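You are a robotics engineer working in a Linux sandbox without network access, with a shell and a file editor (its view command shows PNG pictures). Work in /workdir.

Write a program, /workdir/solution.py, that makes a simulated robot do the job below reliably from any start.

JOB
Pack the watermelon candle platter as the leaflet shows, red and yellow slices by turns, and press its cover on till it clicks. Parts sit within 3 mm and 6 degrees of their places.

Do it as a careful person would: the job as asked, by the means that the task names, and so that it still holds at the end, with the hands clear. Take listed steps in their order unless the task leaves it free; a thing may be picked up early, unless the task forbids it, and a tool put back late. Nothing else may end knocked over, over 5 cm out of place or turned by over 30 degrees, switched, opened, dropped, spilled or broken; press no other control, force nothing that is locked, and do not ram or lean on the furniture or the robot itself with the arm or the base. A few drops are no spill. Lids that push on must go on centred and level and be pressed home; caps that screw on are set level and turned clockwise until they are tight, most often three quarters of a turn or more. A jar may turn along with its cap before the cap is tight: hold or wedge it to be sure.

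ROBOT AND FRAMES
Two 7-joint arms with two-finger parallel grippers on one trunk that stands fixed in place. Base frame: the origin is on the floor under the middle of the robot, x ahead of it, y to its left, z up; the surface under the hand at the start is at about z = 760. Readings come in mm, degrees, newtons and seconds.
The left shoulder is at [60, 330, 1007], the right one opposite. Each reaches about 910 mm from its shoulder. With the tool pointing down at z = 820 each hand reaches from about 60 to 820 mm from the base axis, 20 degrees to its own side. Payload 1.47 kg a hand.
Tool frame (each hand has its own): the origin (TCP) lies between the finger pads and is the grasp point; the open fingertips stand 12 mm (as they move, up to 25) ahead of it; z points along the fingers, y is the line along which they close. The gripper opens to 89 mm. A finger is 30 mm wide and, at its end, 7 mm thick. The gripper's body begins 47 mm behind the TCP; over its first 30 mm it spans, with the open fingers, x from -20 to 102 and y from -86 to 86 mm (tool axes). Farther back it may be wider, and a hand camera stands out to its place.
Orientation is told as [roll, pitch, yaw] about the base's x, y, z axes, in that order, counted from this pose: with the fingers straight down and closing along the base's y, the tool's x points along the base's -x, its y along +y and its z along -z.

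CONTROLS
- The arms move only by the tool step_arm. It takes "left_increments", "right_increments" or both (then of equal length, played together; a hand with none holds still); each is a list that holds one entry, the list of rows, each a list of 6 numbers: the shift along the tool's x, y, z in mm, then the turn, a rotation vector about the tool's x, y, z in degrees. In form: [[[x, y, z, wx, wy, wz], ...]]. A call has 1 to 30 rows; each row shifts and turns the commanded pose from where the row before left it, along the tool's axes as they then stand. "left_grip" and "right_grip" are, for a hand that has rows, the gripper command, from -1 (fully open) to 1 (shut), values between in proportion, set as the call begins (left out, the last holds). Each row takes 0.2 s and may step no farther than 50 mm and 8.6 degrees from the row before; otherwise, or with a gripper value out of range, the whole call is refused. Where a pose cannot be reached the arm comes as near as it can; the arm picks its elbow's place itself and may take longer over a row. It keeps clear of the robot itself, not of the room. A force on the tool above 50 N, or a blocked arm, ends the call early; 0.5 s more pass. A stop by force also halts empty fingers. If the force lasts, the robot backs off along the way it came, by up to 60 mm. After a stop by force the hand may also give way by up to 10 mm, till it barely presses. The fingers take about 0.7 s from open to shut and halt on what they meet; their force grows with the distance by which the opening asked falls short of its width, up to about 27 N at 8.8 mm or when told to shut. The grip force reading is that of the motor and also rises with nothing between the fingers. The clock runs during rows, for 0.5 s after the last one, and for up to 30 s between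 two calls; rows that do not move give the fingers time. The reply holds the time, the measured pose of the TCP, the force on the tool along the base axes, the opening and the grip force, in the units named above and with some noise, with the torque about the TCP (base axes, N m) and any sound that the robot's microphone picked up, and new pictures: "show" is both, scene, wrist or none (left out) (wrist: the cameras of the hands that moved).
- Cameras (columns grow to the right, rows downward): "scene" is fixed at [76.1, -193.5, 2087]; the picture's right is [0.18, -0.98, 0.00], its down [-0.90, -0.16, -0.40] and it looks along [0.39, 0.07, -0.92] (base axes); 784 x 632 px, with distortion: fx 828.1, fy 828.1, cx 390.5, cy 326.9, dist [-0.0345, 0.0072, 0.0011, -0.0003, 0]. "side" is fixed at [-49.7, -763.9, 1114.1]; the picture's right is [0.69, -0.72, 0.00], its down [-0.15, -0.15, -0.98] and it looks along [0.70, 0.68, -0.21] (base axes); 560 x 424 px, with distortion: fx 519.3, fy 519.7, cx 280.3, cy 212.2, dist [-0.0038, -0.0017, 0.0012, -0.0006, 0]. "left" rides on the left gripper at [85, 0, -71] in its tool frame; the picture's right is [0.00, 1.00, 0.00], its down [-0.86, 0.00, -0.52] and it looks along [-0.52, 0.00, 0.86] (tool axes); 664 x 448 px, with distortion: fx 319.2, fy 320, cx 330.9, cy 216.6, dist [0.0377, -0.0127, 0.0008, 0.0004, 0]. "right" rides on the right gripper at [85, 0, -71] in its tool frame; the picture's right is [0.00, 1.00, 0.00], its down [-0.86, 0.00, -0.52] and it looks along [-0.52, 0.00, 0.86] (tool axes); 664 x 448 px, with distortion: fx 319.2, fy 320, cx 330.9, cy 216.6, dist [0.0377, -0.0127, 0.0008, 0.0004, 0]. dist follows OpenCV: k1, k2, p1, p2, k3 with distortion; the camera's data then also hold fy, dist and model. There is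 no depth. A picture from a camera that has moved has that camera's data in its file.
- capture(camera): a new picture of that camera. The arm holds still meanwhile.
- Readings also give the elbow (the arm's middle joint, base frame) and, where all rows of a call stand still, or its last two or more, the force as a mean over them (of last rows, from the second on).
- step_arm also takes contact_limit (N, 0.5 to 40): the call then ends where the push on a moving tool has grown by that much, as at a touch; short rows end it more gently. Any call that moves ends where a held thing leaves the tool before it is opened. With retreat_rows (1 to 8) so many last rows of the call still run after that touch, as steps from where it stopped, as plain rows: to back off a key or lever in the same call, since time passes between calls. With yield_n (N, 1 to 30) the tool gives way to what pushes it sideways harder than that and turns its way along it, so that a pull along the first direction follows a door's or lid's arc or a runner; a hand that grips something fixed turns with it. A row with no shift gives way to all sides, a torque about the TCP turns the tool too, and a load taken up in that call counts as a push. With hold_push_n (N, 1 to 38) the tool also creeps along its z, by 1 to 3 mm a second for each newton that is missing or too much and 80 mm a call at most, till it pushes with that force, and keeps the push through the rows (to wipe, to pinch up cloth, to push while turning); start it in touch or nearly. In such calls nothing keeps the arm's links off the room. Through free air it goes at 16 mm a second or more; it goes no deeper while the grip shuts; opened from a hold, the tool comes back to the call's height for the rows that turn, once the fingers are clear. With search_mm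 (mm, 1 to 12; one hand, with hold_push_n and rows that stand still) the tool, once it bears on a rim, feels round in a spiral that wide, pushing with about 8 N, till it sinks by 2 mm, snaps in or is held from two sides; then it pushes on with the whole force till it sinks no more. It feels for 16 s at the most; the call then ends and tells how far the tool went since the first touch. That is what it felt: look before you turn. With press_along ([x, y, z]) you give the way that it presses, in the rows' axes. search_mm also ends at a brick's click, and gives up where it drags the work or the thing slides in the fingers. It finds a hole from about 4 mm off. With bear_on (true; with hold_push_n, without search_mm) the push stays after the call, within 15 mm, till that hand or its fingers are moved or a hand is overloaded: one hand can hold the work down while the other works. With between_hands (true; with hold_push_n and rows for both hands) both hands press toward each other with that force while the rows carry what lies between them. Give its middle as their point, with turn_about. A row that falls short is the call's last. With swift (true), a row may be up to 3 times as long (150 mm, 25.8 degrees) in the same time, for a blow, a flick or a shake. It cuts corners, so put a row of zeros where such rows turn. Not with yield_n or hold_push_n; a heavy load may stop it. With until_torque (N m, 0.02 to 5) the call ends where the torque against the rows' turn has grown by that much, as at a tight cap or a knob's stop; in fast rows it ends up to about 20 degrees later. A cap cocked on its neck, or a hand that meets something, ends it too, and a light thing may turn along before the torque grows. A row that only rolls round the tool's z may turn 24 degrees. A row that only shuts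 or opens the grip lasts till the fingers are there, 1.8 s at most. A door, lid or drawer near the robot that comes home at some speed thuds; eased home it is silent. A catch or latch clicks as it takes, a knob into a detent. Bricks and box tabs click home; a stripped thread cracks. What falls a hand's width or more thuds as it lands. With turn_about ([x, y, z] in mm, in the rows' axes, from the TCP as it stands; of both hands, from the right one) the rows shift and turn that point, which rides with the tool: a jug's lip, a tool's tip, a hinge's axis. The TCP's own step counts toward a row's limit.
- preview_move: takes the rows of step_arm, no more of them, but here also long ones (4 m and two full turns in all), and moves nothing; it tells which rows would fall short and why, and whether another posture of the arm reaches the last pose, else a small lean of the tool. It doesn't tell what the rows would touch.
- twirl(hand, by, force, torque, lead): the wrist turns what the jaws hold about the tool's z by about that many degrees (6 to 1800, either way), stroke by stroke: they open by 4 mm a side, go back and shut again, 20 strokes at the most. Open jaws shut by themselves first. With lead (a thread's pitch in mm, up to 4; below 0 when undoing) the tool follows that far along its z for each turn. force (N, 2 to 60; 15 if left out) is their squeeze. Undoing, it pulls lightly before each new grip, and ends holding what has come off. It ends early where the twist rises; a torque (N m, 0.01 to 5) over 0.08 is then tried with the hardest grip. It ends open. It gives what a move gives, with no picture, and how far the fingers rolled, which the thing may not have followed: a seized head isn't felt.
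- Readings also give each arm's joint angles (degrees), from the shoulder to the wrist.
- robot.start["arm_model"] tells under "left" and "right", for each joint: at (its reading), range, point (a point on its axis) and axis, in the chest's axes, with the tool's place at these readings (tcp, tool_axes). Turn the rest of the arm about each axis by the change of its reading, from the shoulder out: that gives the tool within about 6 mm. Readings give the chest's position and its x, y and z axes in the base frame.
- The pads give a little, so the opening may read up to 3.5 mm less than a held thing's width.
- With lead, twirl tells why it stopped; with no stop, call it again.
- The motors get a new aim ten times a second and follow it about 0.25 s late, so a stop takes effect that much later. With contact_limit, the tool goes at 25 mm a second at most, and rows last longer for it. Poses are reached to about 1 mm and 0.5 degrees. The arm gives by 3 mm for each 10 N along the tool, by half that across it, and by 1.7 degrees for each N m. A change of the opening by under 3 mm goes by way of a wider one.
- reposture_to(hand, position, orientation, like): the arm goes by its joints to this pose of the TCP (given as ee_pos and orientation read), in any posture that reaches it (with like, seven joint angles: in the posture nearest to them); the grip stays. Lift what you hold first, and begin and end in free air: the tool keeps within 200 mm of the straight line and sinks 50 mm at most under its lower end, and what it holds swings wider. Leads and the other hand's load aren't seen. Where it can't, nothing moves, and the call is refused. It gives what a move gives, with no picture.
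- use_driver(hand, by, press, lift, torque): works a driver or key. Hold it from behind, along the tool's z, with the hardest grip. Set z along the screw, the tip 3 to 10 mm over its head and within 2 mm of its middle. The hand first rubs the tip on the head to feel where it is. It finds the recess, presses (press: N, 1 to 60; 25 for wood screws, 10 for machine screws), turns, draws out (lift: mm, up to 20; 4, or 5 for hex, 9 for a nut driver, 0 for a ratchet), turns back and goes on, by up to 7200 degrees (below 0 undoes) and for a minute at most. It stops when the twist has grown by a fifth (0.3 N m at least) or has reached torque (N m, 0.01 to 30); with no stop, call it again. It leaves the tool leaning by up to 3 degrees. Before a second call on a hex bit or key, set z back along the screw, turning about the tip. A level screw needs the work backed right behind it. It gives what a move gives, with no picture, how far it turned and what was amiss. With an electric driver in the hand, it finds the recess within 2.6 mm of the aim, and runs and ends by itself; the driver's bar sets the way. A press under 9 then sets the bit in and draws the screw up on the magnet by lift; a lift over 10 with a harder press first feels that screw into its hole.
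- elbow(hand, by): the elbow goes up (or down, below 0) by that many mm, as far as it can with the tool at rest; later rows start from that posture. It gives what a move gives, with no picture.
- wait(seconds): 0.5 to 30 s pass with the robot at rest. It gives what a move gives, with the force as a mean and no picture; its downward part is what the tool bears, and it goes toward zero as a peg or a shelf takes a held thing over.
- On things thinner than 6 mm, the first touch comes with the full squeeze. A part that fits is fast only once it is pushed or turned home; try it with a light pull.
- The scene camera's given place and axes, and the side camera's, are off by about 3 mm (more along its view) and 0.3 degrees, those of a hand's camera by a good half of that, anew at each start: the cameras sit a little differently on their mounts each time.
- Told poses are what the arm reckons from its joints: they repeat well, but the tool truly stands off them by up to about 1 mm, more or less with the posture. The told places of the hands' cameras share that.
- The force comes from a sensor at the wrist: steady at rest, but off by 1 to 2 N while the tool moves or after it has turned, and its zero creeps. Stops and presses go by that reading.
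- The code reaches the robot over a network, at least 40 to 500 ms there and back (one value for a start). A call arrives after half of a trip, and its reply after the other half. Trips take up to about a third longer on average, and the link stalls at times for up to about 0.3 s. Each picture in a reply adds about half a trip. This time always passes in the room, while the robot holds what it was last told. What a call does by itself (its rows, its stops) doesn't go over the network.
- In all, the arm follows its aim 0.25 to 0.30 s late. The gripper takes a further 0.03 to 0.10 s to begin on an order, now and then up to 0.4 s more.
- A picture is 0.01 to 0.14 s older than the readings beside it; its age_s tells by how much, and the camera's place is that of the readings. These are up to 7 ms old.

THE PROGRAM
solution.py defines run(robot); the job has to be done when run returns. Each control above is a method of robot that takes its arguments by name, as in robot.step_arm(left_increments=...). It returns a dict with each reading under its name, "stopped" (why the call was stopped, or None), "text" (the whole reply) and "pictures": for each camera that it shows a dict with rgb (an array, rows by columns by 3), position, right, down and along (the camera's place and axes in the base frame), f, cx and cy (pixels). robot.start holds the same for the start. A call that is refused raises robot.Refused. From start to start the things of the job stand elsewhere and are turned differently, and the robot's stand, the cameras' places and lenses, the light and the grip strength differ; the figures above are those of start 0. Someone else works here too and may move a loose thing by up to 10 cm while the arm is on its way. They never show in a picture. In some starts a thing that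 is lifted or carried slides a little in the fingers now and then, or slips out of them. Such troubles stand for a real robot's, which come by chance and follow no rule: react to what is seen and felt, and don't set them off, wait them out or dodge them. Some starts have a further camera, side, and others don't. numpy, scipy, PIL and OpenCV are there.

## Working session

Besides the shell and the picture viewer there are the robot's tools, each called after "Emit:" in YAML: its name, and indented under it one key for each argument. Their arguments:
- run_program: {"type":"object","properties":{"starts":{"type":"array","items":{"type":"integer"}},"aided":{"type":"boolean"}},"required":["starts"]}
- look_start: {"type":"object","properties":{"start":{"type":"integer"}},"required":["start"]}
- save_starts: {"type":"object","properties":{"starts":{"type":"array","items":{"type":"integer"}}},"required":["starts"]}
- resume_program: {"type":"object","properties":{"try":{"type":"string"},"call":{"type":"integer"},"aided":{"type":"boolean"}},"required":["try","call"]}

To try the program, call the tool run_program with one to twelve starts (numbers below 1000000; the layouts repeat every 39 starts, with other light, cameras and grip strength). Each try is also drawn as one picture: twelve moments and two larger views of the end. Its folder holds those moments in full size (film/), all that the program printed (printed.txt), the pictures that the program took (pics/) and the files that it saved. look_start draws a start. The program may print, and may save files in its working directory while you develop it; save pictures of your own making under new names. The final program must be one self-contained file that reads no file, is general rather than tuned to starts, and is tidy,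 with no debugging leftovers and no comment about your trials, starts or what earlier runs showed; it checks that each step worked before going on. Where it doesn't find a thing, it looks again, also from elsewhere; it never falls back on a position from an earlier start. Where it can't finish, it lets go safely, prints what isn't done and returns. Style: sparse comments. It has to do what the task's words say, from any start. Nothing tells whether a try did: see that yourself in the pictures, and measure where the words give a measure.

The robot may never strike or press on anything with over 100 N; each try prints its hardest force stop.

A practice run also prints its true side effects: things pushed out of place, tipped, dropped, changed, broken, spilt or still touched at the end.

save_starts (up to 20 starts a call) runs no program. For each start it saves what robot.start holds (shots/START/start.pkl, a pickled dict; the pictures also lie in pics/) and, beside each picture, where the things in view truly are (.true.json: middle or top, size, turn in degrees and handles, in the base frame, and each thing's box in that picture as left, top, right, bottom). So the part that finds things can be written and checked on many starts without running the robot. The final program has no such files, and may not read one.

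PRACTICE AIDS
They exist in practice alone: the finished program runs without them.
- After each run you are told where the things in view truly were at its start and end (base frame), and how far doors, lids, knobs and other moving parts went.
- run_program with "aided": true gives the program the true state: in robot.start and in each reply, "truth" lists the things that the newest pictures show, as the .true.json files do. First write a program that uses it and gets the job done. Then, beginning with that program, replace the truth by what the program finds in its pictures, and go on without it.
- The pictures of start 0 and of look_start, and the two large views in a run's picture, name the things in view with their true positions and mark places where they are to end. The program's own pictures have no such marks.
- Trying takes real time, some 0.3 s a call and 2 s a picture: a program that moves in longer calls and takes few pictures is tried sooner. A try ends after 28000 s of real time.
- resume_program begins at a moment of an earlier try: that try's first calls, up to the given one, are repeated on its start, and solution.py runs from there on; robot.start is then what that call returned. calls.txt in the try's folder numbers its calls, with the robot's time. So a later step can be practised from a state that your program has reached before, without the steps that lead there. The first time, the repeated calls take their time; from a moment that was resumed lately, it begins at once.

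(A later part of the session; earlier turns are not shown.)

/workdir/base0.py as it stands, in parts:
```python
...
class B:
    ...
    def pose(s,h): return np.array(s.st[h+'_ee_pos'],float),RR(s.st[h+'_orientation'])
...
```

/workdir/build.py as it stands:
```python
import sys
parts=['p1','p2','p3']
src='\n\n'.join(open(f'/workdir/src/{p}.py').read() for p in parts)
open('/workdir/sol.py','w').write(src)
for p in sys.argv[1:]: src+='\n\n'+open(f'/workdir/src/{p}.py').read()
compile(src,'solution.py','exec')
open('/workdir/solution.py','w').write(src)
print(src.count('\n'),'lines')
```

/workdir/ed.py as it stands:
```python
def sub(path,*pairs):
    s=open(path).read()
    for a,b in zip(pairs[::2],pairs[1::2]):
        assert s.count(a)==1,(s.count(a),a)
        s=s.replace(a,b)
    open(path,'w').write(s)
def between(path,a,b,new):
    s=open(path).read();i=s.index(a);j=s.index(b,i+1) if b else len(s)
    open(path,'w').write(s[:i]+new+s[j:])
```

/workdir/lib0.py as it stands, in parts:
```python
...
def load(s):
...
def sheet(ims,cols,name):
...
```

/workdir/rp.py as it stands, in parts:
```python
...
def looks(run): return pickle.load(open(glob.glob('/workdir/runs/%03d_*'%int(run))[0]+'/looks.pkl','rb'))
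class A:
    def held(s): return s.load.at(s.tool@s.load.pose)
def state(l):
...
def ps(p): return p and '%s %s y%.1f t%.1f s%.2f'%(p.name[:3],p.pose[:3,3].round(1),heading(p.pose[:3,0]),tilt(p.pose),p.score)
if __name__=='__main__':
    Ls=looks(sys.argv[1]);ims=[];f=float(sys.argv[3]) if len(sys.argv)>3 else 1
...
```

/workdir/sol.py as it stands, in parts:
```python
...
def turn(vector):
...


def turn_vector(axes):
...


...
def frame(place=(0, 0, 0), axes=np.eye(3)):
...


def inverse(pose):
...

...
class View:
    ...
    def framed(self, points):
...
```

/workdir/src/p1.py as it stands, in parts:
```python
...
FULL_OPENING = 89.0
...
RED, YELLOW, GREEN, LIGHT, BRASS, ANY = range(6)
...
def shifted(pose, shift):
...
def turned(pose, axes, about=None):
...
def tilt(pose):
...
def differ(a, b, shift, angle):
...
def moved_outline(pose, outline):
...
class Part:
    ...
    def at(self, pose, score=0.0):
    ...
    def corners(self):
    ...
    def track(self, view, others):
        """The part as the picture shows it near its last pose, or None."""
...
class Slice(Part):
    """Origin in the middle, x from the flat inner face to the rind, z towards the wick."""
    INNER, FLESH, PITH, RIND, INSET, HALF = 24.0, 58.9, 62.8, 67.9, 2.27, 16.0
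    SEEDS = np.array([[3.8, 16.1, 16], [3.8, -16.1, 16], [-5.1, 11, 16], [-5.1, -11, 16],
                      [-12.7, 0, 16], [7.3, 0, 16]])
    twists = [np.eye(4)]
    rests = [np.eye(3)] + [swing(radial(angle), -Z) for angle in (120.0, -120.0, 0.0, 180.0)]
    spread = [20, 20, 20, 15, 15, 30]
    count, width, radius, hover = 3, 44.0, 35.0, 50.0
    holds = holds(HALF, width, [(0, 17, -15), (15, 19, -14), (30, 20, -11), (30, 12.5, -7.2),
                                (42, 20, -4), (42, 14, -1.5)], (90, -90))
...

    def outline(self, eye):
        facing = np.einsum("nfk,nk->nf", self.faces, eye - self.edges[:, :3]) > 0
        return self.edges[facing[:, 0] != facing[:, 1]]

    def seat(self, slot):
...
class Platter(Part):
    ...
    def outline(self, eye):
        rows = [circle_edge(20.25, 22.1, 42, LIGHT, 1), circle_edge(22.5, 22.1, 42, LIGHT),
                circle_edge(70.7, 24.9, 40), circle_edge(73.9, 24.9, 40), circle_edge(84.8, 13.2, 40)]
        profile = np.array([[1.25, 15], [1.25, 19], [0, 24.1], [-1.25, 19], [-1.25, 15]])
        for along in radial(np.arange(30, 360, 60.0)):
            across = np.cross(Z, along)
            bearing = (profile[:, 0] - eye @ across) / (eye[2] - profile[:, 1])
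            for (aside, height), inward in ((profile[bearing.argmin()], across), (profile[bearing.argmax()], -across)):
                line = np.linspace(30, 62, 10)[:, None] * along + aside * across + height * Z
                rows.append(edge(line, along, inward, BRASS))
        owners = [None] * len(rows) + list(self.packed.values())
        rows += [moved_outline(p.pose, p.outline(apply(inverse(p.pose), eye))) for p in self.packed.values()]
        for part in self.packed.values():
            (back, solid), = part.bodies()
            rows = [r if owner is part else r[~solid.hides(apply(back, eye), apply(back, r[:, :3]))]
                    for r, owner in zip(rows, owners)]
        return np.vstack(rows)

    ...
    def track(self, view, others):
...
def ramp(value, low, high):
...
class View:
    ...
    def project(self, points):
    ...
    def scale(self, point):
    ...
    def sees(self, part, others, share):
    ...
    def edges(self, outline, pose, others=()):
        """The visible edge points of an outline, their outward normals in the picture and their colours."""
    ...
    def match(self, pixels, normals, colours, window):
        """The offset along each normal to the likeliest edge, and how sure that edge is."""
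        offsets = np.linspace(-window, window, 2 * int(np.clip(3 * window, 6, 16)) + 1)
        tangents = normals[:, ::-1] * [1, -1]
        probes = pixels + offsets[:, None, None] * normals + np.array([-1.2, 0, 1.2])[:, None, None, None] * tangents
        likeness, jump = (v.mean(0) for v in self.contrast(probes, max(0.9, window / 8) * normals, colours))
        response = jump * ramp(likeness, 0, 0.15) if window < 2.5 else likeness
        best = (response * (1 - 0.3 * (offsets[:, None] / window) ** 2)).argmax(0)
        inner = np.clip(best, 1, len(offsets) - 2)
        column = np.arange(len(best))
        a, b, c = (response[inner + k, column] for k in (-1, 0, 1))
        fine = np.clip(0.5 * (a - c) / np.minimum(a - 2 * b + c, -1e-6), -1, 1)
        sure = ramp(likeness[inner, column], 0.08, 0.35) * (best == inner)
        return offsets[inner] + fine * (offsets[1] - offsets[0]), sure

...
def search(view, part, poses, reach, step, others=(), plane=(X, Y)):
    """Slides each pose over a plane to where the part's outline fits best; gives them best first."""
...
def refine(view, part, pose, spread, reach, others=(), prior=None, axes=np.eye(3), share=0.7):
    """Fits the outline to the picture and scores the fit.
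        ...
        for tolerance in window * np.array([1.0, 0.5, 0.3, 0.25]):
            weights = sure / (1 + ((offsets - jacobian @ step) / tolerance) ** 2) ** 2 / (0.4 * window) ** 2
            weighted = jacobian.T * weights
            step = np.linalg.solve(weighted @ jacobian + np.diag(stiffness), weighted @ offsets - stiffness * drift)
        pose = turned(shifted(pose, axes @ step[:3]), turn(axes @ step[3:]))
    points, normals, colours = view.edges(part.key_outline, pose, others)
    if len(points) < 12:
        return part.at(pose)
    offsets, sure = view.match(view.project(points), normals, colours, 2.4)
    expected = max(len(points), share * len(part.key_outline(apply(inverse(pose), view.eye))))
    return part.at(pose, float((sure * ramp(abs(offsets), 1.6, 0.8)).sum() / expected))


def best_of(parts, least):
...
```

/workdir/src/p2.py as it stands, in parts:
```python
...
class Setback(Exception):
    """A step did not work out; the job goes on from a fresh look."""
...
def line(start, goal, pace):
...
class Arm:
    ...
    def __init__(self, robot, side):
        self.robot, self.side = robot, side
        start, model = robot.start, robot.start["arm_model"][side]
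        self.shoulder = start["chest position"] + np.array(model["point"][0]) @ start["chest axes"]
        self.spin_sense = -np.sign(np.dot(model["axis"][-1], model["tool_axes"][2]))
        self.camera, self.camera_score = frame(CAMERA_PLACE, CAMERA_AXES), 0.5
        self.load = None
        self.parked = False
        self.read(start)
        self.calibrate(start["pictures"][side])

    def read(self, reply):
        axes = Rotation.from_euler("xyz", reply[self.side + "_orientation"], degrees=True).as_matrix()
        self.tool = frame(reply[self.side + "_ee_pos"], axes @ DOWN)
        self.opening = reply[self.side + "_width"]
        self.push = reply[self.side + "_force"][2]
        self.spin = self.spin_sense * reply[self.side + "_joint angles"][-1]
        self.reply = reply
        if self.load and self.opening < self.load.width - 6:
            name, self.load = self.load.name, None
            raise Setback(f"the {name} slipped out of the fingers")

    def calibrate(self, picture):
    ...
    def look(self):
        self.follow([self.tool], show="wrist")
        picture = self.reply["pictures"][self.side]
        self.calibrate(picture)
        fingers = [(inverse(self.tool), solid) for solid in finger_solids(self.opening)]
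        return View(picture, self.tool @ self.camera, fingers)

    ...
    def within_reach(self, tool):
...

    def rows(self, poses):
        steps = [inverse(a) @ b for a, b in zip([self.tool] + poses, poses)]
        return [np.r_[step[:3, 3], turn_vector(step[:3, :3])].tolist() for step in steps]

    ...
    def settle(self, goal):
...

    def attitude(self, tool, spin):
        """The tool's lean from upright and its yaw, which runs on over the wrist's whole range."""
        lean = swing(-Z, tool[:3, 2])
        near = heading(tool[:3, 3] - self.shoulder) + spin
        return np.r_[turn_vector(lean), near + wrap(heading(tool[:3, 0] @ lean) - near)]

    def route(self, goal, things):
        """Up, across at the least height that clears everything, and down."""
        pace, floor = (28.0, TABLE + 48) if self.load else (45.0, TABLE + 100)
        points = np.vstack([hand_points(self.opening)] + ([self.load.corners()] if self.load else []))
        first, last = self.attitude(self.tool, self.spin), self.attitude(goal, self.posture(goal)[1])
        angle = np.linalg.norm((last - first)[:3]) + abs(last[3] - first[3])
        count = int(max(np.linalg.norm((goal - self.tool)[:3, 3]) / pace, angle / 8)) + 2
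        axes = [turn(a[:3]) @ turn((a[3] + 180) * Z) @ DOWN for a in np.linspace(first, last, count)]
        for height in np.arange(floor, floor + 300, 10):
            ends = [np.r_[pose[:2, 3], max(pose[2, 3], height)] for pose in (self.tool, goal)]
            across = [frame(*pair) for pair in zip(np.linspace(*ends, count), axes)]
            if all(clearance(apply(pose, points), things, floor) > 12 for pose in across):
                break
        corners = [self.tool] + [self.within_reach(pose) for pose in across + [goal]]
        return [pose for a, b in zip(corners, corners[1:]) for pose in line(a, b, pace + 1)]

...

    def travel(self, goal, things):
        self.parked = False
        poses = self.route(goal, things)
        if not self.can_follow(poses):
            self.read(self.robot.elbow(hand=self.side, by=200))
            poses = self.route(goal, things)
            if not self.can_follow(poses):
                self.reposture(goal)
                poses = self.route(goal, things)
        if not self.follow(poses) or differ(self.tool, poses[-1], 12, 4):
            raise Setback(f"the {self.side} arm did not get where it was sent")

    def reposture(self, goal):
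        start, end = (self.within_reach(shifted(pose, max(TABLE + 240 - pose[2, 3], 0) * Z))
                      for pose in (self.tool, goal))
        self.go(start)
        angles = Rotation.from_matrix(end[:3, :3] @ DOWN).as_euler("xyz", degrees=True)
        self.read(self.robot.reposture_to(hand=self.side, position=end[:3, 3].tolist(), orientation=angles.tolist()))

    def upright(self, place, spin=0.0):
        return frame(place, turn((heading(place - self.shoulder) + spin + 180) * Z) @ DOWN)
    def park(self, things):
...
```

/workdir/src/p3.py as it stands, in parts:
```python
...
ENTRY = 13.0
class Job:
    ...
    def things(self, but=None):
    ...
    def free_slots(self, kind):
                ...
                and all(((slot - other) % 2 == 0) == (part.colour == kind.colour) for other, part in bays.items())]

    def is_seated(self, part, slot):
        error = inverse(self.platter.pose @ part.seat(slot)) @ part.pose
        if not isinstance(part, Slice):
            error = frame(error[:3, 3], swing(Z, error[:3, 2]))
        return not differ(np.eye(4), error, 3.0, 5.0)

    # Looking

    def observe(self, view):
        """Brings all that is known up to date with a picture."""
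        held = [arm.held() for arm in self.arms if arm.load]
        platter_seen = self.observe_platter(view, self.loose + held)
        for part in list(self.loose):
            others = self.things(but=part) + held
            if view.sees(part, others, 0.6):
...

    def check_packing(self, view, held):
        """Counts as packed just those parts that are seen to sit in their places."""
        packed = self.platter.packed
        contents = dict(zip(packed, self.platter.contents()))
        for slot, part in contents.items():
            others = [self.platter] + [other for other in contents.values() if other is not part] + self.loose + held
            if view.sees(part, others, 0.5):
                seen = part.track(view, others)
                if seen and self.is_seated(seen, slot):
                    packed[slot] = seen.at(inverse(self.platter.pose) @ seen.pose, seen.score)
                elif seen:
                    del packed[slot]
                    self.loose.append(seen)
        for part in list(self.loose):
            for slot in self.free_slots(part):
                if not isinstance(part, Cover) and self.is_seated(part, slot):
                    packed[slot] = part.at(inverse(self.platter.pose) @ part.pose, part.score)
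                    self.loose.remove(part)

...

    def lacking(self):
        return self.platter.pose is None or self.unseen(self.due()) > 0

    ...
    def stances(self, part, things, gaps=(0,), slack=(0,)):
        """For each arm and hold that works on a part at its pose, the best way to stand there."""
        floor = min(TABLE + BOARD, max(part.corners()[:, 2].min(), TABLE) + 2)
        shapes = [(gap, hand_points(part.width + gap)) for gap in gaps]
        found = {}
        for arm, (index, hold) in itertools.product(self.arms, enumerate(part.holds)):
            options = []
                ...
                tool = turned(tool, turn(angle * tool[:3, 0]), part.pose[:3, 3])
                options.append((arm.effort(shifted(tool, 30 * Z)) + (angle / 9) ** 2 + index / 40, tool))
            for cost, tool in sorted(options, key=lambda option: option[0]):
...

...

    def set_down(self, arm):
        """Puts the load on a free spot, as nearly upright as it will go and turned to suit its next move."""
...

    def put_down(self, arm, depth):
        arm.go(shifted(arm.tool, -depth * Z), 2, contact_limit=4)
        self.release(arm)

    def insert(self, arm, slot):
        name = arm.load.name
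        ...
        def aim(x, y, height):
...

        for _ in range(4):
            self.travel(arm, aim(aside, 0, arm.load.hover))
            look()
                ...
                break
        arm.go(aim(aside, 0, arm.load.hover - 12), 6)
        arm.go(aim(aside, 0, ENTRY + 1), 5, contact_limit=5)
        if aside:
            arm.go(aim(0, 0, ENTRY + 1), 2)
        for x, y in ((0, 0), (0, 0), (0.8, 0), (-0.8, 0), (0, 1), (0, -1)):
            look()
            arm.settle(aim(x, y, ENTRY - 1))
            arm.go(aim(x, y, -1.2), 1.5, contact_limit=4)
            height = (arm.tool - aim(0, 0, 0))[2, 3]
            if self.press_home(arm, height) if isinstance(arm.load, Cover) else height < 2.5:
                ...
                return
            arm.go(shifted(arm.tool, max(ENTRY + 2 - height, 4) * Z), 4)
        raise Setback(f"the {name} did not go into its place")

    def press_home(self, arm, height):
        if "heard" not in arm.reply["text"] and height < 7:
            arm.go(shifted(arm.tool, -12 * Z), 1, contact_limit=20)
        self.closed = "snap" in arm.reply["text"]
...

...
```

View /workdir/v/a.png

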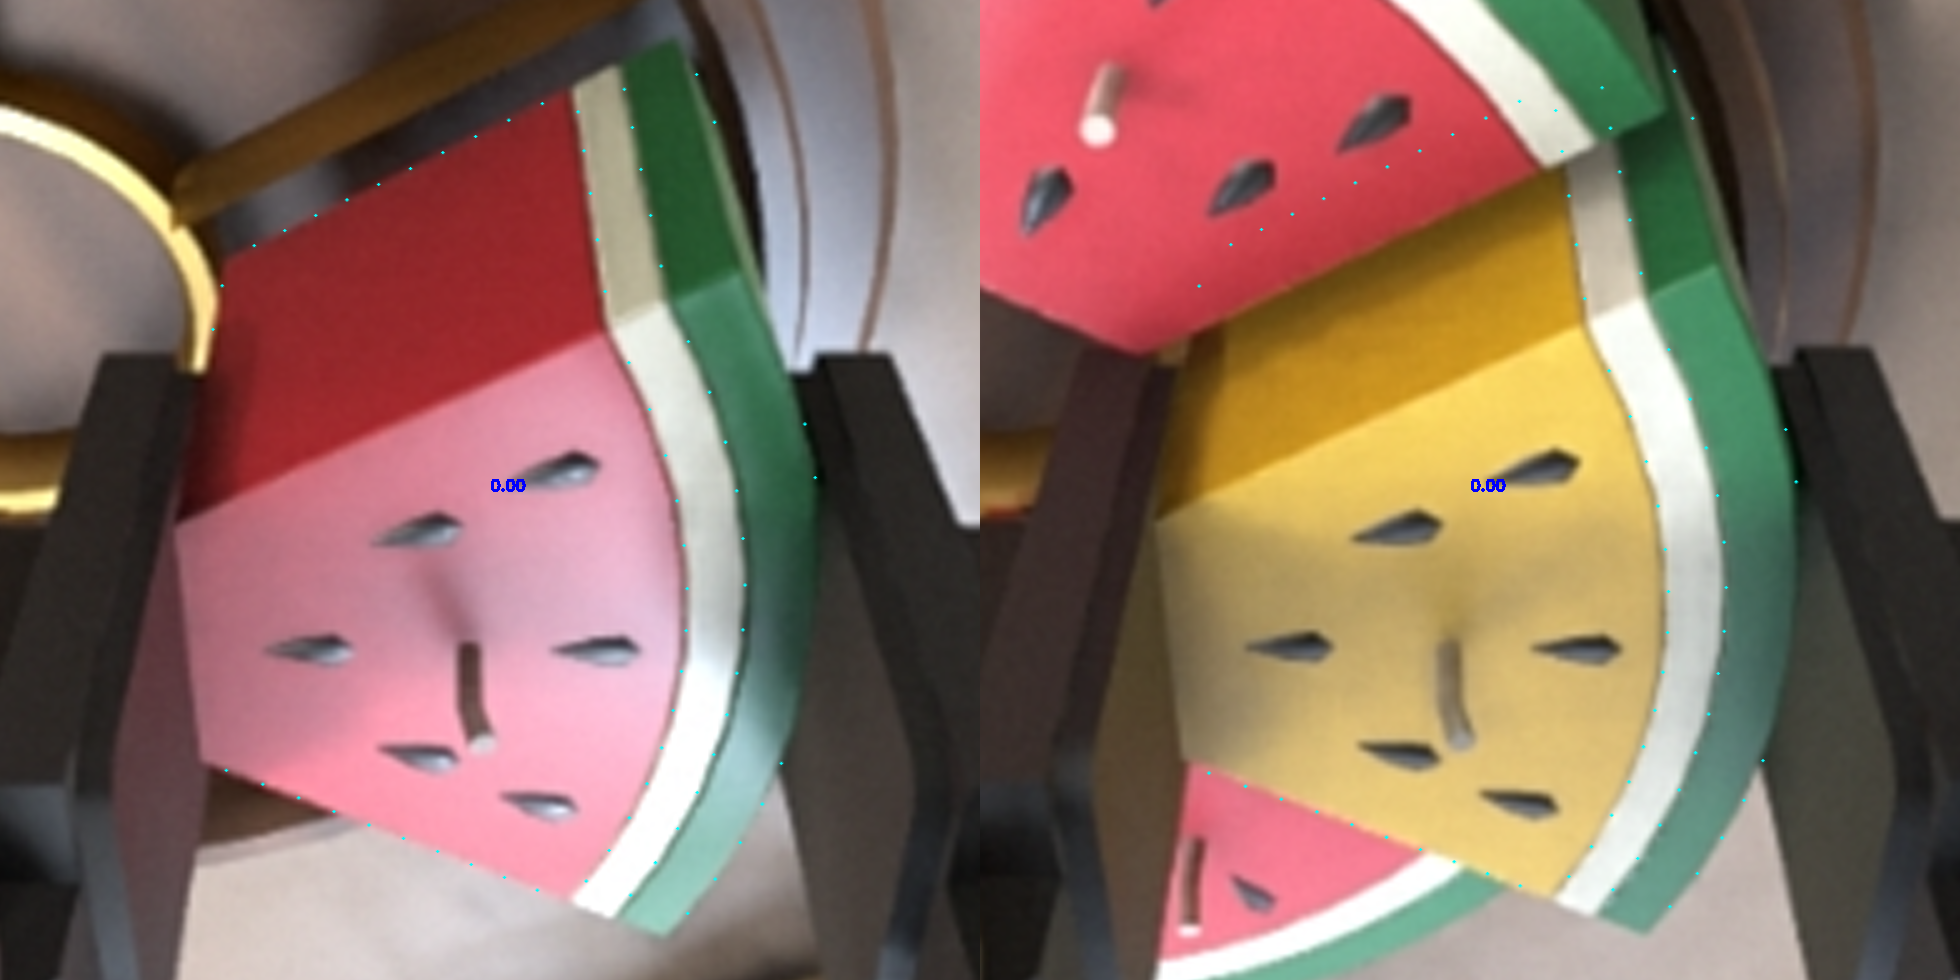

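```bash
cd /workdir && sed -i 's/\["\(left\|right\) joints[^"]*"\]\?//' runs/007_start0/log.txt; cat > lg <<'E'
#!/bin/bash
# lg RUN FROM TO [width]: log lines between call numbers
f=$(ls -d /workdir/runs/$(printf %03d $1)_*)/log.txt
awk -v a=$2 -v b=$3 '/^  #/{n=substr($1,2)+0} n>=a&&n<=b' $f | grep -vE "${5:-^   (loose|truth)}" | cut -c1-${4:-200}
E
chmod +x lg; ./lg 7 160 173; grep -A3 -E "^LOOK (26|27)" runs/007_start0/log.txt | grep -E "loose|truth" | cut -c1-420; ./lg 7 47 51
```

```text
  #160 step r n4 [607.1, 130.5, 835.1] [-8.7, 0.5, 105.5] F [0.2, -0.2, 0.2] w 58.1 q [ -8.  58. 120.] t 277.4 
  #161 step r n1 [607.0, 130.6, 834.9] [-8.7, 0.5, 105.4] F [0.1, -0.1, 0.1] w 58.1 q [ -8.  58. 120.] t 278.6 
LOOK 26 (#161) 0.0s pla [ 644.1 -106.3  759.6] y25.5 t0.1 s0.80
   packed 5 [ 0.5  0.2  2.4 -1.6 -1.3  0.8] s0.90 | 3 [ 0.2 -1.   0.4 -0.2  1.9 -1.1] s0.84 | 1 [-0.1 -0.4  1.  -0.3 -0.3 -0.7] s0.95 | 4 [-0.2  0.3  2.3  0.6  1.1 -0.4] s0.71
  #162 step r n3 [608.7, 131.4, 826.7] [-8.7, 0.0, 105.9] F [0.0, 0.0, 0.1] w 58.1 q [ -8.  56. 119.] t 280.4 
  #163 step r n4 [609.8, 132.2, 813.1] [-9.2, 0.1, 105.4] F [0.4, -0.3, 0.2] w 58.1 q [ -8.  54. 120.] t 282.2 
  #164 step r n2 [611.1, 131.3, 807.3] [-8.7, 0.5, 105.4] F [0.0, -0.2, 0.0] w 58.1 q [ -8.  55. 120.] t 283.6 
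  #165 step r n1 [610.7, 132.1, 807.5] [-8.7, 0.0, 105.9] F [0.0, 0.0, -0.3] w 58.1 q [ -8.  55. 119.] t 284.8 
  #166 step r n1 [610.9, 132.1, 806.6] [-8.7, 0.0, 105.4] F [0.0, -0.1, -0.3] w 58.1 q [ -8.  55. 120.] t 286.0 
  #167 step r n1 [611.0, 132.2, 806.9] [-8.8, -0.1, 105.4] F [0.2, 0.0, 0.2] w 45.8 q [ -8.  55. 120.] t 287.8 
  #168 step r n4 [611.3, 132.1, 828.2] [-8.7, 0.0, 105.4] F [0.1, 0.2, -0.8] w 45.8 q [ -8.  57. 119.] t 289.7 
INSERT
  #170 step r n12 [691.2, -84.0, 862.3] [0.1, 0.0, 115.6] F [0.1, 0.3, -0.9] w 45.8 q [-5. 69. 88.] t 293.7 
  #171 step r n1 [691.2, -83.7, 862.6] [0.1, 0.0, 115.6] F [0.0, 0.0, -0.7] w 45.8 q [-5. 69. 88.] t 294.9 
SETBACK the yellow slice does not sit in the fingers as it should
FREE_HANDS
SET_DOWN
  #173 step r n15 [608.7, 53.9, 832.8] [0.2, 0.3, -149.9] F [0.0, 0.1, -0.6] w 45.8 q [-21.  65.  15.] t 299.9 
   loose yel [699.5 156.2 784.3] y-58.4 t0.4 s0.97 | yel [614.4 132.8 784.5] y15.6 t0.2 s0.93 | whi [ 501.2 -325.2  797. ] y-0.0 t0.9 s0.90 | cov [ 658.1 -341.5  847.2] y-0.0 t1.2 s1.00
   truth round gi [644.0, -106.0, 772.0] y-95.0 t0 | round wh [499.0, -327.0, 796.0] y131.0 t0 | red slic [601.0, -126.0, 790.0] y-155.0 t0 | yellow s [640.0, -153.0, 790.0] y-94.0 t0 | red slic [648.0, -59.0, 790.0] y85.0 t0 | yellow s [615.0, 133.0, 785.0] y15.0 t0 | red slic [683.0, -132.0, 790.0] y-34.0 t0 | yellow s [699.0, 156.0, 785.0] y-59.0 t0 | clear pl [656.0, -343.0, 813.0] y-117.0 t0
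  #47 step r n1 [488.9, 122.3, 807.7] [0.5, 0.4, -174.6] F [0.1, 0.0, -0.1] w 58.1 q [ 7. 53. 37.] t 82.2 
  #48 step r n1 [488.9, 122.5, 808.0] [0.5, 0.0, -174.6] F [1.0, -0.1, 1.9] w 44.1 q [ 7. 54. 37.] t 83.6 
  #49 step r n4 [488.6, 122.5, 829.8] [0.5, -0.2, -174.6] F [0.1, 0.1, -0.6] w 44.1 q [ 7. 57. 37.] t 85.4 
INSERT
  #51 step r n17 [517.0, 56.4, 867.0] [0.5, -0.1, -143.2] F [-1.4, 0.5, -0.4] w 33.9 q [ 2. 58.  2.] t 88.3 , 'stopped in row 8 (right hand): the held thing left the tool; the commanded pose is now th
SETBACK the red slice slipped out of the fingers
FREE_HANDS
```

```bash
cd /workdir && cat > src/x1.py <<'E'
def run(robot):
    f=open('log.txt','w',buffering=1)
    np.set_printoptions(precision=1,suppress=True,linewidth=200)
    l=Arm(robot,'left');l.park([])
    a=Arm(robot,'right');g=a.upright(np.array([520.,-100,930]),20);a.travel(g,[])
    cmd=a.tool.copy()
    def st(rows,tag):
        nonlocal cmd
        for r in rows: cmd=cmd@frame(r[:3],turn(r[3:]))
        a.read(robot.step_arm(right_increments=[rows]))
        e=inverse(cmd)@a.tool
        print(tag,e[:3,3],turn_vector(e[:3,:3]),a.reply['right_joint angles'],file=f)
    for s in (1,-1):
        for i in range(7): st([[.3*s,0,0,0,0,0]],'x%+d'%s)
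    for s in (1,-1):
        for i in range(4): st([[0,0,0,.12*s,0,0]],'r%+d'%s)
    for k,dx in enumerate((0,0,.6,.6)):
        st([[dx,0,-16,0,0,0]],'up ')
        for i in range(4): st([[0,0,2,0,0,0]]*2,'dn ')
E
python3 build.py x1
```

```text
1252 lines
```

Emit:
run_program:
  starts: [0]
  aided: true

```text
start 0: the program ran to its end; ended at 65 s after 46 calls; force stops 0; side effects: none; picture: runs/008_start0/film.png
truly, at the start (base frame, mm): round gift platter middle [644.0, -106.0, 772.0], turned -95.0 degrees; round white candle middle [499.0, -327.0, 796.0], turned 131.0 degrees; red slice candle middle [489.0, 122.0, 785.0], turned 95.0 degrees; yellow slice candle middle [442.0, 12.0, 781.0], turned -26.0 degrees; red slice candle middle [735.0, 34.0, 783.0], turned 89.0 degrees; yellow slice candle middle [615.0, 133.0, 785.0], turned 15.0 degrees; red slice candle middle [549.0, 30.0, 785.0], turned -80.0 degrees; yellow slice candle middle [699.0, 156.0, 785.0], turned -59.0 degrees; clear platter cover middle [656.0, -343.0, 813.0], turned -117.0 degrees; slice candle board middle [592.0, 104.0, 764.0], turned -89.0 degrees; platter cover board middle [605.0, -361.0, 764.0], turned -93.0 degrees
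truly, at the end (base frame, mm): round gift platter middle [644.0, -106.0, 772.0], turned -95.0 degrees; round white candle middle [499.0, -327.0, 796.0], turned 131.0 degrees; red slice candle middle [489.0, 122.0, 785.0], turned 95.0 degrees; yellow slice candle middle [442.0, 12.0, 781.0], turned -26.0 degrees; red slice candle middle [735.0, 34.0, 783.0], turned 89.0 degrees; yellow slice candle middle [615.0, 133.0, 785.0], turned 15.0 degrees; red slice candle middle [549.0, 30.0, 785.0], turned -80.0 degrees; yellow slice candle middle [699.0, 156.0, 785.0], turned -59.0 degrees; clear platter cover middle [656.0, -343.0, 813.0], turned -117.0 degrees; slice candle board middle [592.0, 104.0, 764.0], turned -89.0 degrees; platter cover board middle [605.0, -361.0, 764.0], turned -93.0 degrees; kitchen scale middle [550.0, 680.0, 769.0], turned -90.0 degrees
```

```bash
cd /workdir && cat runs/008*/log.txt
```

```text
x+1 [-0.4 -0.1 -0.1] [-0.   0.  -0.1] [74.4, 16.5, -52.2, 109.9, 14.7, 60.8, -30.5]
x+1 [-0.7 -0.1  0. ] [-0.   0.  -0.1] [74.4, 16.5, -52.2, 109.9, 14.7, 60.8, -30.5]
x+1 [-0.1  0.2  0.3] [-0.   0.  -0.1] [74.2, 16.7, -52.1, 109.6, 14.9, 60.9, -30.7]
x+1 [ 0.1 -0.7 -0. ] [-0.   0.  -0.1] [74.2, 16.8, -52.0, 109.6, 14.9, 60.9, -30.6]
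x+1 [-0.3 -0.6 -0. ] [-0.   0.  -0.1] [74.2, 16.8, -52.0, 109.6, 14.9, 60.9, -30.6]
x+1 [-0.6 -0.6 -0. ] [-0.   0.  -0.1] [74.2, 16.8, -52.0, 109.6, 14.9, 60.9, -30.6]
x+1 [ 0.1 -0.2  0.1] [ 0.1  0.  -0.1] [74.0, 17.0, -51.9, 109.3, 15.1, 61.0, -30.7]
x-1 [ 0.3 -0.1  0.1] [-0.   0.  -0.1] [74.0, 17.0, -51.9, 109.3, 15.1, 61.0, -30.7]
x-1 [-0.1 -0.5 -0. ] [-0.   0.  -0.1] [74.2, 16.8, -52.0, 109.6, 14.9, 60.9, -30.6]
x-1 [ 0.2 -0.5  0.1] [-0.   0.  -0.1] [74.2, 16.8, -52.0, 109.6, 14.9, 60.9, -30.6]
x-1 [ 0.5 -0.5  0.1] [-0.   0.  -0.1] [74.2, 16.8, -52.0, 109.6, 14.9, 60.9, -30.6]
x-1 [0.2 0.2 0.1] [-0.   0.  -0.1] [74.1, 16.7, -52.0, 109.7, 14.9, 60.9, -30.7]
x-1 [-0.6 -0.2  0. ] [-0.   0.  -0.1] [74.3, 16.5, -52.1, 109.9, 14.7, 60.8, -30.5]
x-1 [-0.3 -0.2  0.1] [-0.   0.  -0.1] [74.3, 16.5, -52.1, 109.9, 14.7, 60.8, -30.5]
r+1 [-0.3 -0.2  0.1] [-0.1  0.  -0.1] [74.3, 16.5, -52.1, 109.9, 14.7, 60.8, -30.5]
r+1 [-0.4 -0.2  0.1] [ 0.3  0.3 -0.1] [74.1, 16.3, -52.0, 110.0, 15.1, 60.7, -30.9]
r+1 [-0.4 -0.2  0. ] [ 0.   0.3 -0.1] [74.1, 16.3, -52.0, 110.0, 15.1, 60.7, -30.9]
r+1 [-0.4 -0.2  0. ] [-0.1  0.3 -0.1] [74.1, 16.3, -52.0, 110.0, 15.1, 60.7, -30.9]
r-1 [-0.4 -0.2  0. ] [ 0.   0.3 -0.1] [74.1, 16.3, -52.0, 110.0, 15.1, 60.7, -30.9]
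r-1 [-0.4 -0.2  0. ] [ 0.2  0.3 -0.1] [74.1, 16.3, -52.0, 110.0, 15.1, 60.7, -30.9]
r-1 [-0.4 -0.2  0. ] [ 0.3  0.3 -0.1] [74.1, 16.3, -52.0, 110.0, 15.1, 60.7, -30.9]
r-1 [-0.3 -0.2  0. ] [ 0.4  0.3 -0.1] [74.1, 16.3, -52.0, 110.0, 15.1, 60.7, -30.9]
up  [-0.1 -0.5 -0.1] [ 0.1  0.2 -0.1] [74.6, 14.9, -52.3, 108.6, 13.2, 62.7, -29.5]
dn  [-0.2 -0.3  0.7] [0.1 0.1 0. ] [74.4, 15.4, -52.1, 109.0, 13.5, 62.2, -29.7]
dn  [-0.1 -0.5  0.1] [-0.   0.1  0. ] [74.2, 15.6, -51.9, 109.3, 13.8, 61.7, -29.9]
dn  [-0.  -0.3  0.3] [-0.   0.1  0. ] [74.0, 15.9, -51.7, 109.7, 14.1, 61.1, -30.1]
dn  [ 0.2 -0.1  0.3] [-0.   0.1 -0.1] [73.8, 16.3, -51.4, 110.0, 14.4, 60.6, -30.3]
up  [ 0.2 -0.3  0.1] [-0.   0.2 -0.1] [74.1, 14.8, -51.8, 108.6, 13.0, 62.7, -29.4]
dn  [-0.3 -0.1  0.6] [ 0.1  0.1 -0.1] [73.8, 15.2, -51.5, 109.0, 13.3, 62.2, -29.6]
dn  [-0.1  0.2  0.6] [-0.   0.1  0. ] [73.6, 15.5, -51.3, 109.3, 13.6, 61.6, -29.8]
dn  [ 0.1  0.2 -0. ] [-0.   0.1  0. ] [73.4, 15.8, -51.1, 109.6, 13.9, 61.1, -29.9]
dn  [-0.2 -0.4  0.2] [-0.   0.1  0. ] [73.3, 16.0, -50.9, 110.1, 14.1, 60.5, -30.1]
up  [ 0.2 -0.4 -0.5] [-0.   0.2 -0.1] [75.4, 15.4, -53.4, 108.4, 13.8, 62.9, -29.9]
dn  [-0.6  0.4  0.1] [-0.   0.1  0. ] [75.1, 15.8, -53.1, 108.8, 14.1, 62.4, -30.1]
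dn  [-0.5  0.4  0.4] [-0.   0.  -0.1] [74.9, 16.1, -52.9, 109.2, 14.4, 61.8, -30.4]
dn  [-0.1  0.2  0.8] [-0.   0.1 -0.1] [74.7, 16.4, -52.6, 109.5, 14.7, 61.2, -30.6]
dn  [ 0.1  0.3 -0. ] [-0.   0.1 -0.1] [74.5, 16.7, -52.4, 109.7, 15.0, 60.8, -30.7]
up  [-0.4 -0.8  0.4] [-0.   0.1 -0.1] [75.0, 15.3, -52.7, 108.5, 13.6, 62.8, -29.7]
dn  [-0.5 -0.2  0.2] [-0.   0.  -0.1] [74.6, 15.7, -52.5, 108.7, 13.9, 62.4, -29.9]
dn  [-0.3 -0.2  0.2] [ 0. -0.  0.] [74.4, 16.0, -52.3, 109.0, 14.2, 61.9, -30.1]
dn  [-0.2 -0.4  0.7] [-0.   0.1  0. ] [74.2, 16.4, -52.0, 109.4, 14.6, 61.2, -30.3]
dn  [ 0.4 -0.1 -0.4] [-0.   0.1  0. ] [74.0, 16.6, -51.8, 109.6, 14.8, 60.8, -30.5]
```

```bash
cd /workdir && export OMP_NUM_THREADS=1 OPENBLAS_NUM_THREADS=1 && cat > e1.py <<'E'
from ed import *
P='src/p1.py'
sub(P,'24.0, 58.9, 62.8, 67.9,','24.0, 58.85, 63.0, 67.85,',
'''    def outline(self, eye):
        facing = np.einsum("nfk,nk->nf", self.faces, eye - self.edges[:, :3]) > 0
        return self.edges[facing[:, 0] != facing[:, 1]]
''','''    def edges_between(self, eye, faces_seen):
        return self.edges[(np.einsum("nfk,nk->nf", self.faces, eye - self.edges[:, :3]) > 0).sum(1) == faces_seen]

    def key_outline(self, eye):
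        return self.edges_between(eye, 1)

    def outline(self, eye):
        creases = self.edges_between(eye, 2)
        creases[:, -1] = ANY
        return np.vstack([self.key_outline(eye), creases])
''',
'moved_outline(p.pose, p.outline(apply','moved_outline(p.pose, p.key_outline(apply',
'''        response = jump * ramp(likeness, 0, 0.15) if window < 2.5 else likeness
''','''        likeness = np.maximum(likeness, 0.27 * ramp(jump, 0, 24) * (colours < LIGHT))
        response = jump * ramp(likeness, 0, 0.15) if window < 3.5 else likeness
''',
'''    offsets, sure = view.match(view.project(points), normals, colours, 2.4)
''','''    slack = np.clip(0.5 * view.scale(pose[:3, 3]), 0.8, 1.15)
    offsets, sure = view.match(view.project(points), normals, colours, 3 * slack)
''','ramp(abs(offsets), 1.6, 0.8)','ramp(abs(offsets), 2 * slack, slack)')
P='src/p2.py'
sub(P,'''        self.read(start)
''','''        self.read(start)
        self.aim = self.tool
''','''        if self.load and self.opening < self.load.width - 6:
            name, self.load = self.load.name, None
            raise Setback(f"the {name} slipped out of the fingers")
''','',
'''        self.follow([self.tool], show="wrist")
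        picture =''','''        if self.side not in self.reply.get("pictures", ()):
            self.play([], show="wrist")
        picture =''',
'for pose in (self.tool, goal)]','for pose in (self.aim, goal)]','corners = [self.tool] +','corners = [self.aim] +',
'self.attitude(self.tool, self.spin)','self.attitude(self.aim, self.spin)',
'def travel(self, goal, things):','def travel(self, goal, things, **options):','if not self.follow(poses) or','if not self.follow(poses, **options) or',
'''orientation=angles.tolist()))
''','''orientation=angles.tolist()))
        self.aim = self.tool
''',
'''        corners = [self.aim] + [self.within_reach(pose) for pose in across + [goal]]
        return [pose for a, b in zip(corners, corners[1:]) for pose in line(a, b, pace + 1)]
''','''        return self.path([self.within_reach(pose) for pose in across + [goal]], pace + 1)
''')
between(P,'    def rows(','    def attitude','''    def path(self, goals, pace):
        return [pose for a, b in zip([self.aim] + goals, goals) for pose in line(a, b, pace)]

    def rows(self, poses):
        steps = [inverse(a) @ b for a, b in zip([self.aim] + poses, poses)]
        return [np.r_[step[:3, 3], turn_vector(step[:3, :3])].tolist() for step in steps]

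    def play(self, rows, opening=None, show="none", **options):
        rows = rows + [[0.0] * 6] * (2 if show != "none" else not rows)
        if opening is not None:
            options[self.side + "_grip"] = 1 - 2 * min(opening / FULL_OPENING, 1)
        while rows:
            options[self.side + "_increments"], rows = [rows[:30]], rows[30:]
            self.read(self.robot.step_arm(show="none" if rows else show, **options))
            if self.reply["stopped"]:
                break
        if self.load and self.opening < self.load.width - 6:
            name, self.load, self.aim = self.load.name, None, self.tool
            raise Setback(f"the {name} slipped out of the fingers")

    def follow(self, poses, **options):
        """Goes through the poses; False if something stopped the arm."""
        self.play(self.rows(poses), **options)
        # The motors get the commanded pose rounded, so a reading only corrects the aim in part.
        shift = np.clip((poses[-1] - self.tool)[:3, 3], -0.7, 0.7)
        angle = np.clip(turn_vector(poses[-1][:3, :3] @ self.tool[:3, :3].T), -0.35, 0.35)
        self.aim = turned(shifted(self.tool, 0.65 * shift), turn(0.65 * angle))
        return not self.reply["stopped"]

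    def go(self, *goals, pace=20.0, **options):
        return self.follow(self.path(list(goals), pace), **options)

    def set_opening(self, opening):
        self.play([], opening)

''')
P='src/p3.py'
between(P,'    def is_seated','    # Looking','')
between(P,'    def check_packing','    def lacking','''    def seated(self, view, part, slot, others):
        """The part in the platter's frame if it sits level in this slot, else None."""
        seat = self.platter.pose @ part.seat(slot)
        if np.linalg.norm((part.pose - seat)[:3, 3]) > 6 or tilt(part.pose) > 9:
            return None
        spread = [2, 2, 0.1, 0.05, 0.05, part.spread[-1]]
        level = refine(view, part, shifted(seat, (part.pose - seat)[:3, 3] * [0.5, 0.5, 0]), spread, 2.5, others)
        if level.score < part.score - 0.12 or differ(seat, level.pose, 2.8, 4):
            return None
        return level.at(inverse(self.platter.pose) @ level.pose, level.score)

    def check_packing(self, view, held):
        """Counts as packed just those parts that are seen to sit in their places."""
        packed = self.platter.packed
        for slot in list(packed):
            was = packed.pop(slot)
            part, others = was.at(self.platter.pose @ was.pose), self.things() + held
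            seen = view.sees(part, others, 0.4) and part.track(view, others)
            now = self.seated(view, seen, slot, others) if seen else was
            if now:
                packed[slot] = now
            else:
                self.loose.append(seen)
        for part in list(self.loose):
            for slot in [] if isinstance(part, Cover) else self.free_slots(part):
                now = self.seated(view, part, slot, self.things(but=part) + held)
                if now:
                    packed[slot] = now
                    self.loose.remove(part)

    def look(self, arm):
        view = arm.look()
        if arm.load:
            self.check_load(arm, view)
        self.observe(view)

    def check_load(self, arm, view):
        """Measures how the load sits in the fingers."""
        part, axes, others = arm.held(), arm.tool[:3, :3], self.things()

        def fit(pose):
            return refine(view, part, pose, [6, 1, 6, 1.5, 4, 2], 2.5, others, axes=axes, share=0.4)

        fits = [fit(part.pose)]
        if fits[0].score < 0.8:
            poses = [turned(part.pose, turn(angle * axes[:, 1])) for angle in range(-40, 41, 10)]
            fits += map(fit, search(view, part, poses, 16, 1.5, others, axes.T[::2])[:3])
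        seen = best_of(fits, part.least_score)
        if not seen:
            raise Setback(f"the {part.name} does not sit in the fingers as it should")
        arm.load = seen.at(inverse(arm.tool) @ seen.pose, seen.score)

''')
between(P,'    def travel','    def set_down','''    def travel(self, arm, goal, **options):
        for other in self.arms:
            if other is not arm:
                other.park(self.things())
        arm.travel(goal, self.things(), **options)

    def pick_up(self, move):
        """Looks twice on the way down and grips; False if the part is not where the plan took it to be."""
        arm, part = move.arm, move.part
        planned = part.pose
        stance = inverse(planned) @ move.pick.tool
        self.travel(arm, move.pick.tool @ frame(-60 * Z), opening=FULL_OPENING, show="wrist")
        self.look(arm)
        if part not in self.loose or differ(planned, part.pose, 20, 6):
            return False
        planned = part.pose
        arm.go(planned @ stance @ frame(-28 * Z), pace=8, opening=move.pick.opening, show="wrist")
        self.look(arm)
        if part not in self.loose or differ(planned, part.pose, 6, 6):
            self.withdraw(arm)
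            return False
        goal = part.pose @ stance
        if arm.go(goal @ frame(-24 * Z), goal @ frame(-4 * Z), pace=5, contact_limit=5):
            arm.go(goal, pace=3, contact_limit=5)
        if differ(arm.tool, goal, 3, 3):
            raise Setback(f"the fingers met something beside the {part.name}")
        arm.set_opening(part.width - 10)
        if not -3 < arm.opening - part.width < 5:
            raise Setback(f"the fingers did not close squarely on the {part.name}")
        self.loose.remove(part)
        self.origin = part.pose
        inside = inverse(arm.tool) @ part.pose
        arm.load = part.at(shifted(inside, -inside[1, 3] * Y))
        arm.go(shifted(arm.aim, 22 * Z), pace=6)
        return True

    def release(self, arm):
        part, arm.load = arm.held(), None
        self.loose.append(part)
        if arm.push > 5:
            arm.go(shifted(arm.aim, min(0.2 * arm.push, 6) * Z))
        arm.set_opening(part.width + 8)
        self.withdraw(arm)
        self.look(arm)

    def withdraw(self, arm):
        arm.go(arm.within_reach(shifted(arm.aim, 22 * Z - 8 * arm.tool[:3, 2])), pace=8)
        arm.go(arm.within_reach(shifted(arm.aim, 12 * Z - 25 * arm.tool[:3, 2])), opening=FULL_OPENING, show="wrist")

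''')
sub(P,'arm.go(shifted(arm.tool, -depth * Z), 2,','arm.go(shifted(arm.aim, -depth * Z), pace=2,',
'self.travel(arm, aim(aside, 0, arm.load.hover))','self.travel(arm, aim(aside, 0, arm.load.hover), show="wrist")',
'''        arm.go(aim(aside, 0, arm.load.hover - 12), 6)
        arm.go(aim(aside, 0, ENTRY + 1), 5, contact_limit=5)
        if aside:
            arm.go(aim(0, 0, ENTRY + 1), 2)
''','''        arm.go(aim(aside, 0, arm.load.hover - 10), pace=6)
        if arm.go(aim(aside, 0, arm.load.hover - 14), aim(aside, 0, ENTRY + 2), pace=5, contact_limit=5):
            arm.go(aim(0, 0, ENTRY + 1), pace=2, show="wrist")
''','''            arm.settle(aim(x, y, ENTRY - 1))
            arm.go(aim(x, y, -1.2), 1.5, contact_limit=4)
''','''            arm.go(aim(x, y, ENTRY - 1), aim(x, y, -0.8), pace=1.6, contact_limit=4)
''','''                self.release(arm)
                self.look(arm)
''','''                self.release(arm)
''','arm.go(shifted(arm.tool, max(ENTRY + 2 - height, 4) * Z), 4)','arm.go(shifted(arm.aim, max(ENTRY + 2 - height, 4) * Z), pace=4, show="wrist")',
'arm.go(shifted(arm.tool, -12 * Z), 1, contact_limit=20)','arm.go(shifted(arm.aim, -12 * Z), pace=1, contact_limit=20)',
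'(angle / 9) ** 2 +','abs(angle) +')
E
python3 e1.py; python3 build.py dev; cat > rq.py <<'E'
from rp import *
def d(a,b):
    e=inverse(a)@b;return np.r_[e[:2,3],turn_vector(e[:3,:3])[2]].round(1)
Ls=looks(sys.argv[1])
for i in (eval(sys.argv[2]+',') if len(sys.argv)>2 else range(len(Ls))):
    j,a,v=state(Ls[i]);o='';t0=time.time();j.platter.score=-1
    try:
        if a.load:
            old=a.load.pose;j.check_load(a,v);o='L%.2f %s %s'%(a.load.score,(a.load.pose-old)[:3,3].round(1),turn_vector(a.load.pose[:3,:3]@old[:3,:3].T).round(1))
    except Setback as e:o='LOADFAIL'
    j.observe(v)
    if j.platter.score>=0:
        o+=' P%.2f %s'%(j.platter.score,j.platter.pose[:3,3].round(1))+''.join(' %s:%.2f'%(str(k)[0],p.score) for k,p in j.platter.packed.items())
    print(i,Ls[i]['cam'][0],o,'|',' '.join('%s%.2f'%(p.name[0],p.score) for p in j.loose),'%.1fs'%(time.time()-t0))
E
python3 rq.py 7 3,4,5,12,16,17,18,19,22,23,24,27,28,31,33,35,36,37,41,42
```

```text
1332 lines
3 r L0.86 [0.5 0.  0.5] [-0.1 -0.1  0.4] P0.95 [ 644.  -105.8  759.2] | r0.85 r0.97 y0.97 y0.84 y0.88 w1.00 c1.00 0.1s
4 r L0.84 [ 0.1 -0.1 -0. ] [ 0.1  0.1 -0.2] P0.91 [ 644.1 -105.8  759.2] | r0.85 r0.97 y0.97 y0.84 y0.88 w1.00 c1.00 0.1s
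5 r  P0.93 [ 644.2 -105.9  759.2] 5:0.92 | r0.85 r0.97 y0.97 y0.84 y0.88 w1.00 c1.00 0.1s
12 r L0.90 [ 0.2 -0.1 -0.2] [0.1 0.3 0.2] P0.77 [ 643.7 -105.9  759.5] 5:0.91 | r0.85 y0.98 y0.71 y0.88 w0.71 c1.00 0.1s
16 l L0.85 [ 1.8  0.3 -0.3] [ 0.4 -1.3  0.6] P0.80 [ 643.7 -106.6  759.9] 5:0.97 3:0.97 | y0.99 y0.71 y0.88 w0.71 c1.00 0.1s
17 l L0.92 [ 0.3  0.2 -1.2] [-0.1 -6.9  0.3] P0.76 [ 644.  -106.4  759.6] 5:0.96 3:0.97 | y0.99 y0.71 y0.88 w0.71 c1.00 0.2s
18 l  P0.81 [ 644.  -106.3  759.8] 5:0.97 3:0.97 1:0.88 | y0.99 y0.71 y0.88 w0.71 c1.00 0.1s
19 r  P0.78 [ 644.3 -106.2  759.4] 5:0.96 3:0.97 1:0.98 | y0.99 y0.93 y0.99 w0.71 c1.00 0.2s
22 r L0.93 [0.3 0.1 0.4] [-0.  -0.2 -0. ] P0.78 [ 643.9 -106.2  759. ] 5:0.98 3:0.97 1:0.97 | y0.99 y0.98 w0.90 c1.00 0.2s
23 r L0.89 [ 0.4 -0.1 -0.3] [-0.  -0.3 -0.1] P0.83 [ 644.1 -106.2  759. ] 5:0.94 3:0.97 1:0.96 | y0.99 y0.98 w0.90 c1.00 0.1s
24 r  P0.81 [ 644.  -106.3  759.6] 5:0.88 3:0.86 1:0.97 4:0.67 | y0.99 y0.98 w0.90 c1.00 0.2s
27 r L0.91 [ 1.1  0.6 -1.1] [-7.4  0.9 -0.3] P0.83 [ 644.  -106.3  759.6] 5:0.93 3:0.91 1:0.95 4:0.86 | y0.97 w0.90 c1.00 0.2s
28 s  P0.73 [ 639.8 -105.2  759.9] 5:0.90 3:0.84 1:0.95 4:0.71 | y0.96 w1.00 c1.00 y0.98 0.1s
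31 l L0.96 [0.1 0.  0.4] [-0.2 -0.6  0.3] P0.51 [ 643.  -106.8  759.2] 5:0.85 3:0.88 1:0.95 4:0.98 | w1.00 c1.00 y0.98 3.3s
33 r  P0.53 [ 643.9 -105.3  759.5] 5:0.90 3:0.84 1:0.76 4:0.71 | w1.00 c1.00 y0.96 y0.88 0.4s
35 r L0.89 [ 0.1 -0.1  0.1] [ 0.6  0.2 -0.1] P0.59 [ 643.8 -105.5  759.5] 5:0.96 3:0.84 1:0.90 4:0.71 | w1.00 c1.00 y0.87 0.2s
36 r L0.86 [ 0.5 -0.  -0.2] [ 0.7 -0.3  0.3] P0.72 [ 644.  -105.7  759.5] 5:0.89 3:0.84 1:0.85 4:0.71 | w1.00 c1.00 y0.87 0.2s
37 r  P0.70 [ 644.  -105.8  759.3] 5:0.96 3:0.66 1:0.88 4:0.71 2:0.75 | w0.79 c1.00 y0.88 0.5s
41 r L0.83 [0.5 0.  0.2] [-0.6 -0.5  0.2] P0.76 [ 643.8 -105.8  759.3] 5:0.94 3:0.65 1:0.86 4:0.71 2:0.74 | w0.77 c1.00 0.3s
42 r L0.80 [-0.  -0.   0.3] [-0.8 -1.6 -0.1] P0.71 [ 643.8 -105.8  759.1] 5:0.94 3:0.66 1:0.83 4:0.71 2:0.67 | w0.77 c1.00 0.4s
```

```bash
cd /workdir && export OMP_NUM_THREADS=1 OPENBLAS_NUM_THREADS=1 && cat > rz.py <<'E'
from rp import *
def zoom(v,p,others,size=640,mm=None,key=False):
    mm=mm or (220 if p.name in('platter','cover') else 100)
    c=v.project(p.pose[:3,3]+(25*Z if p.name=='platter' else 0));f=size/(mm*v.scale(p.pose[:3,3]))
    M=np.array([[f,0,size/2-f*c[0]],[0,f,size/2-f*c[1]]]);im=cv2.warpAffine(v.raw,M,(size,size),flags=cv2.INTER_CUBIC)
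    Q,n,col=v.edges(p.key_outline if key else p.outline,p.pose,others)
    if len(Q):
      U=v.project(Q);off,sure=v.match(U,n,col,3.)
      for u,nn,o,s in zip(U,n,off,sure):
        T=lambda u:tuple(((M@np.r_[u,1])*8).astype(int))
        cl=(0,255,255) if s>.5 and abs(o)<1.4 else (255,0,255) if s>.5 else (0,0,255)
        cv2.circle(im,T(u),12,cl,-1,cv2.LINE_AA,3)
        if s>.5:cv2.line(im,T(u),T(u+o*nn),cl,1,cv2.LINE_AA,3)
    return im
if __name__=='__main__':
    ims=[]
    for it in sys.argv[1:]:
        r,i,what=it.split(':');j,a,v=state(looks(r)[int(i)])
        try:
            if a.load:j.check_load(a,v)
        except Setback as e:print(e)
        old=list(j.loose);j.observe(v);h=[a.load.at(a.held().pose,a.load.score)] if a.load else []
        if what=='L':p,o=h[0],j.things()
        elif what=='P':p,o=j.platter,j.loose+h
        else:
            p=max([q for q in j.loose+old if q.name[0]==what],key=lambda q:v.scale(q.pose[:3,3])*v.framed(q.pose[:3,3]));o=j.things(but=p)+h
        ims.append(zoom(v,p,o));cv2.putText(ims[-1],it+' %.2f'%p.score,(5,20),0,.7,(255,255,0),2);print(it,ps(p))
    sheet(ims,min(3,len(ims)),'v/a.png')
E
python3 rz.py 7:17:L 7:33:P 7:37:P
```

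```text
7:17:L red [647.3 -60.  804.4] y85.0 t7.1 s0.92
7:33:P pla [ 643.9 -105.3  759.5] y25.1 t0.0 s0.53
7:37:P pla [ 644.  -105.8  759.3] y25.5 t0.0 s0.70
```

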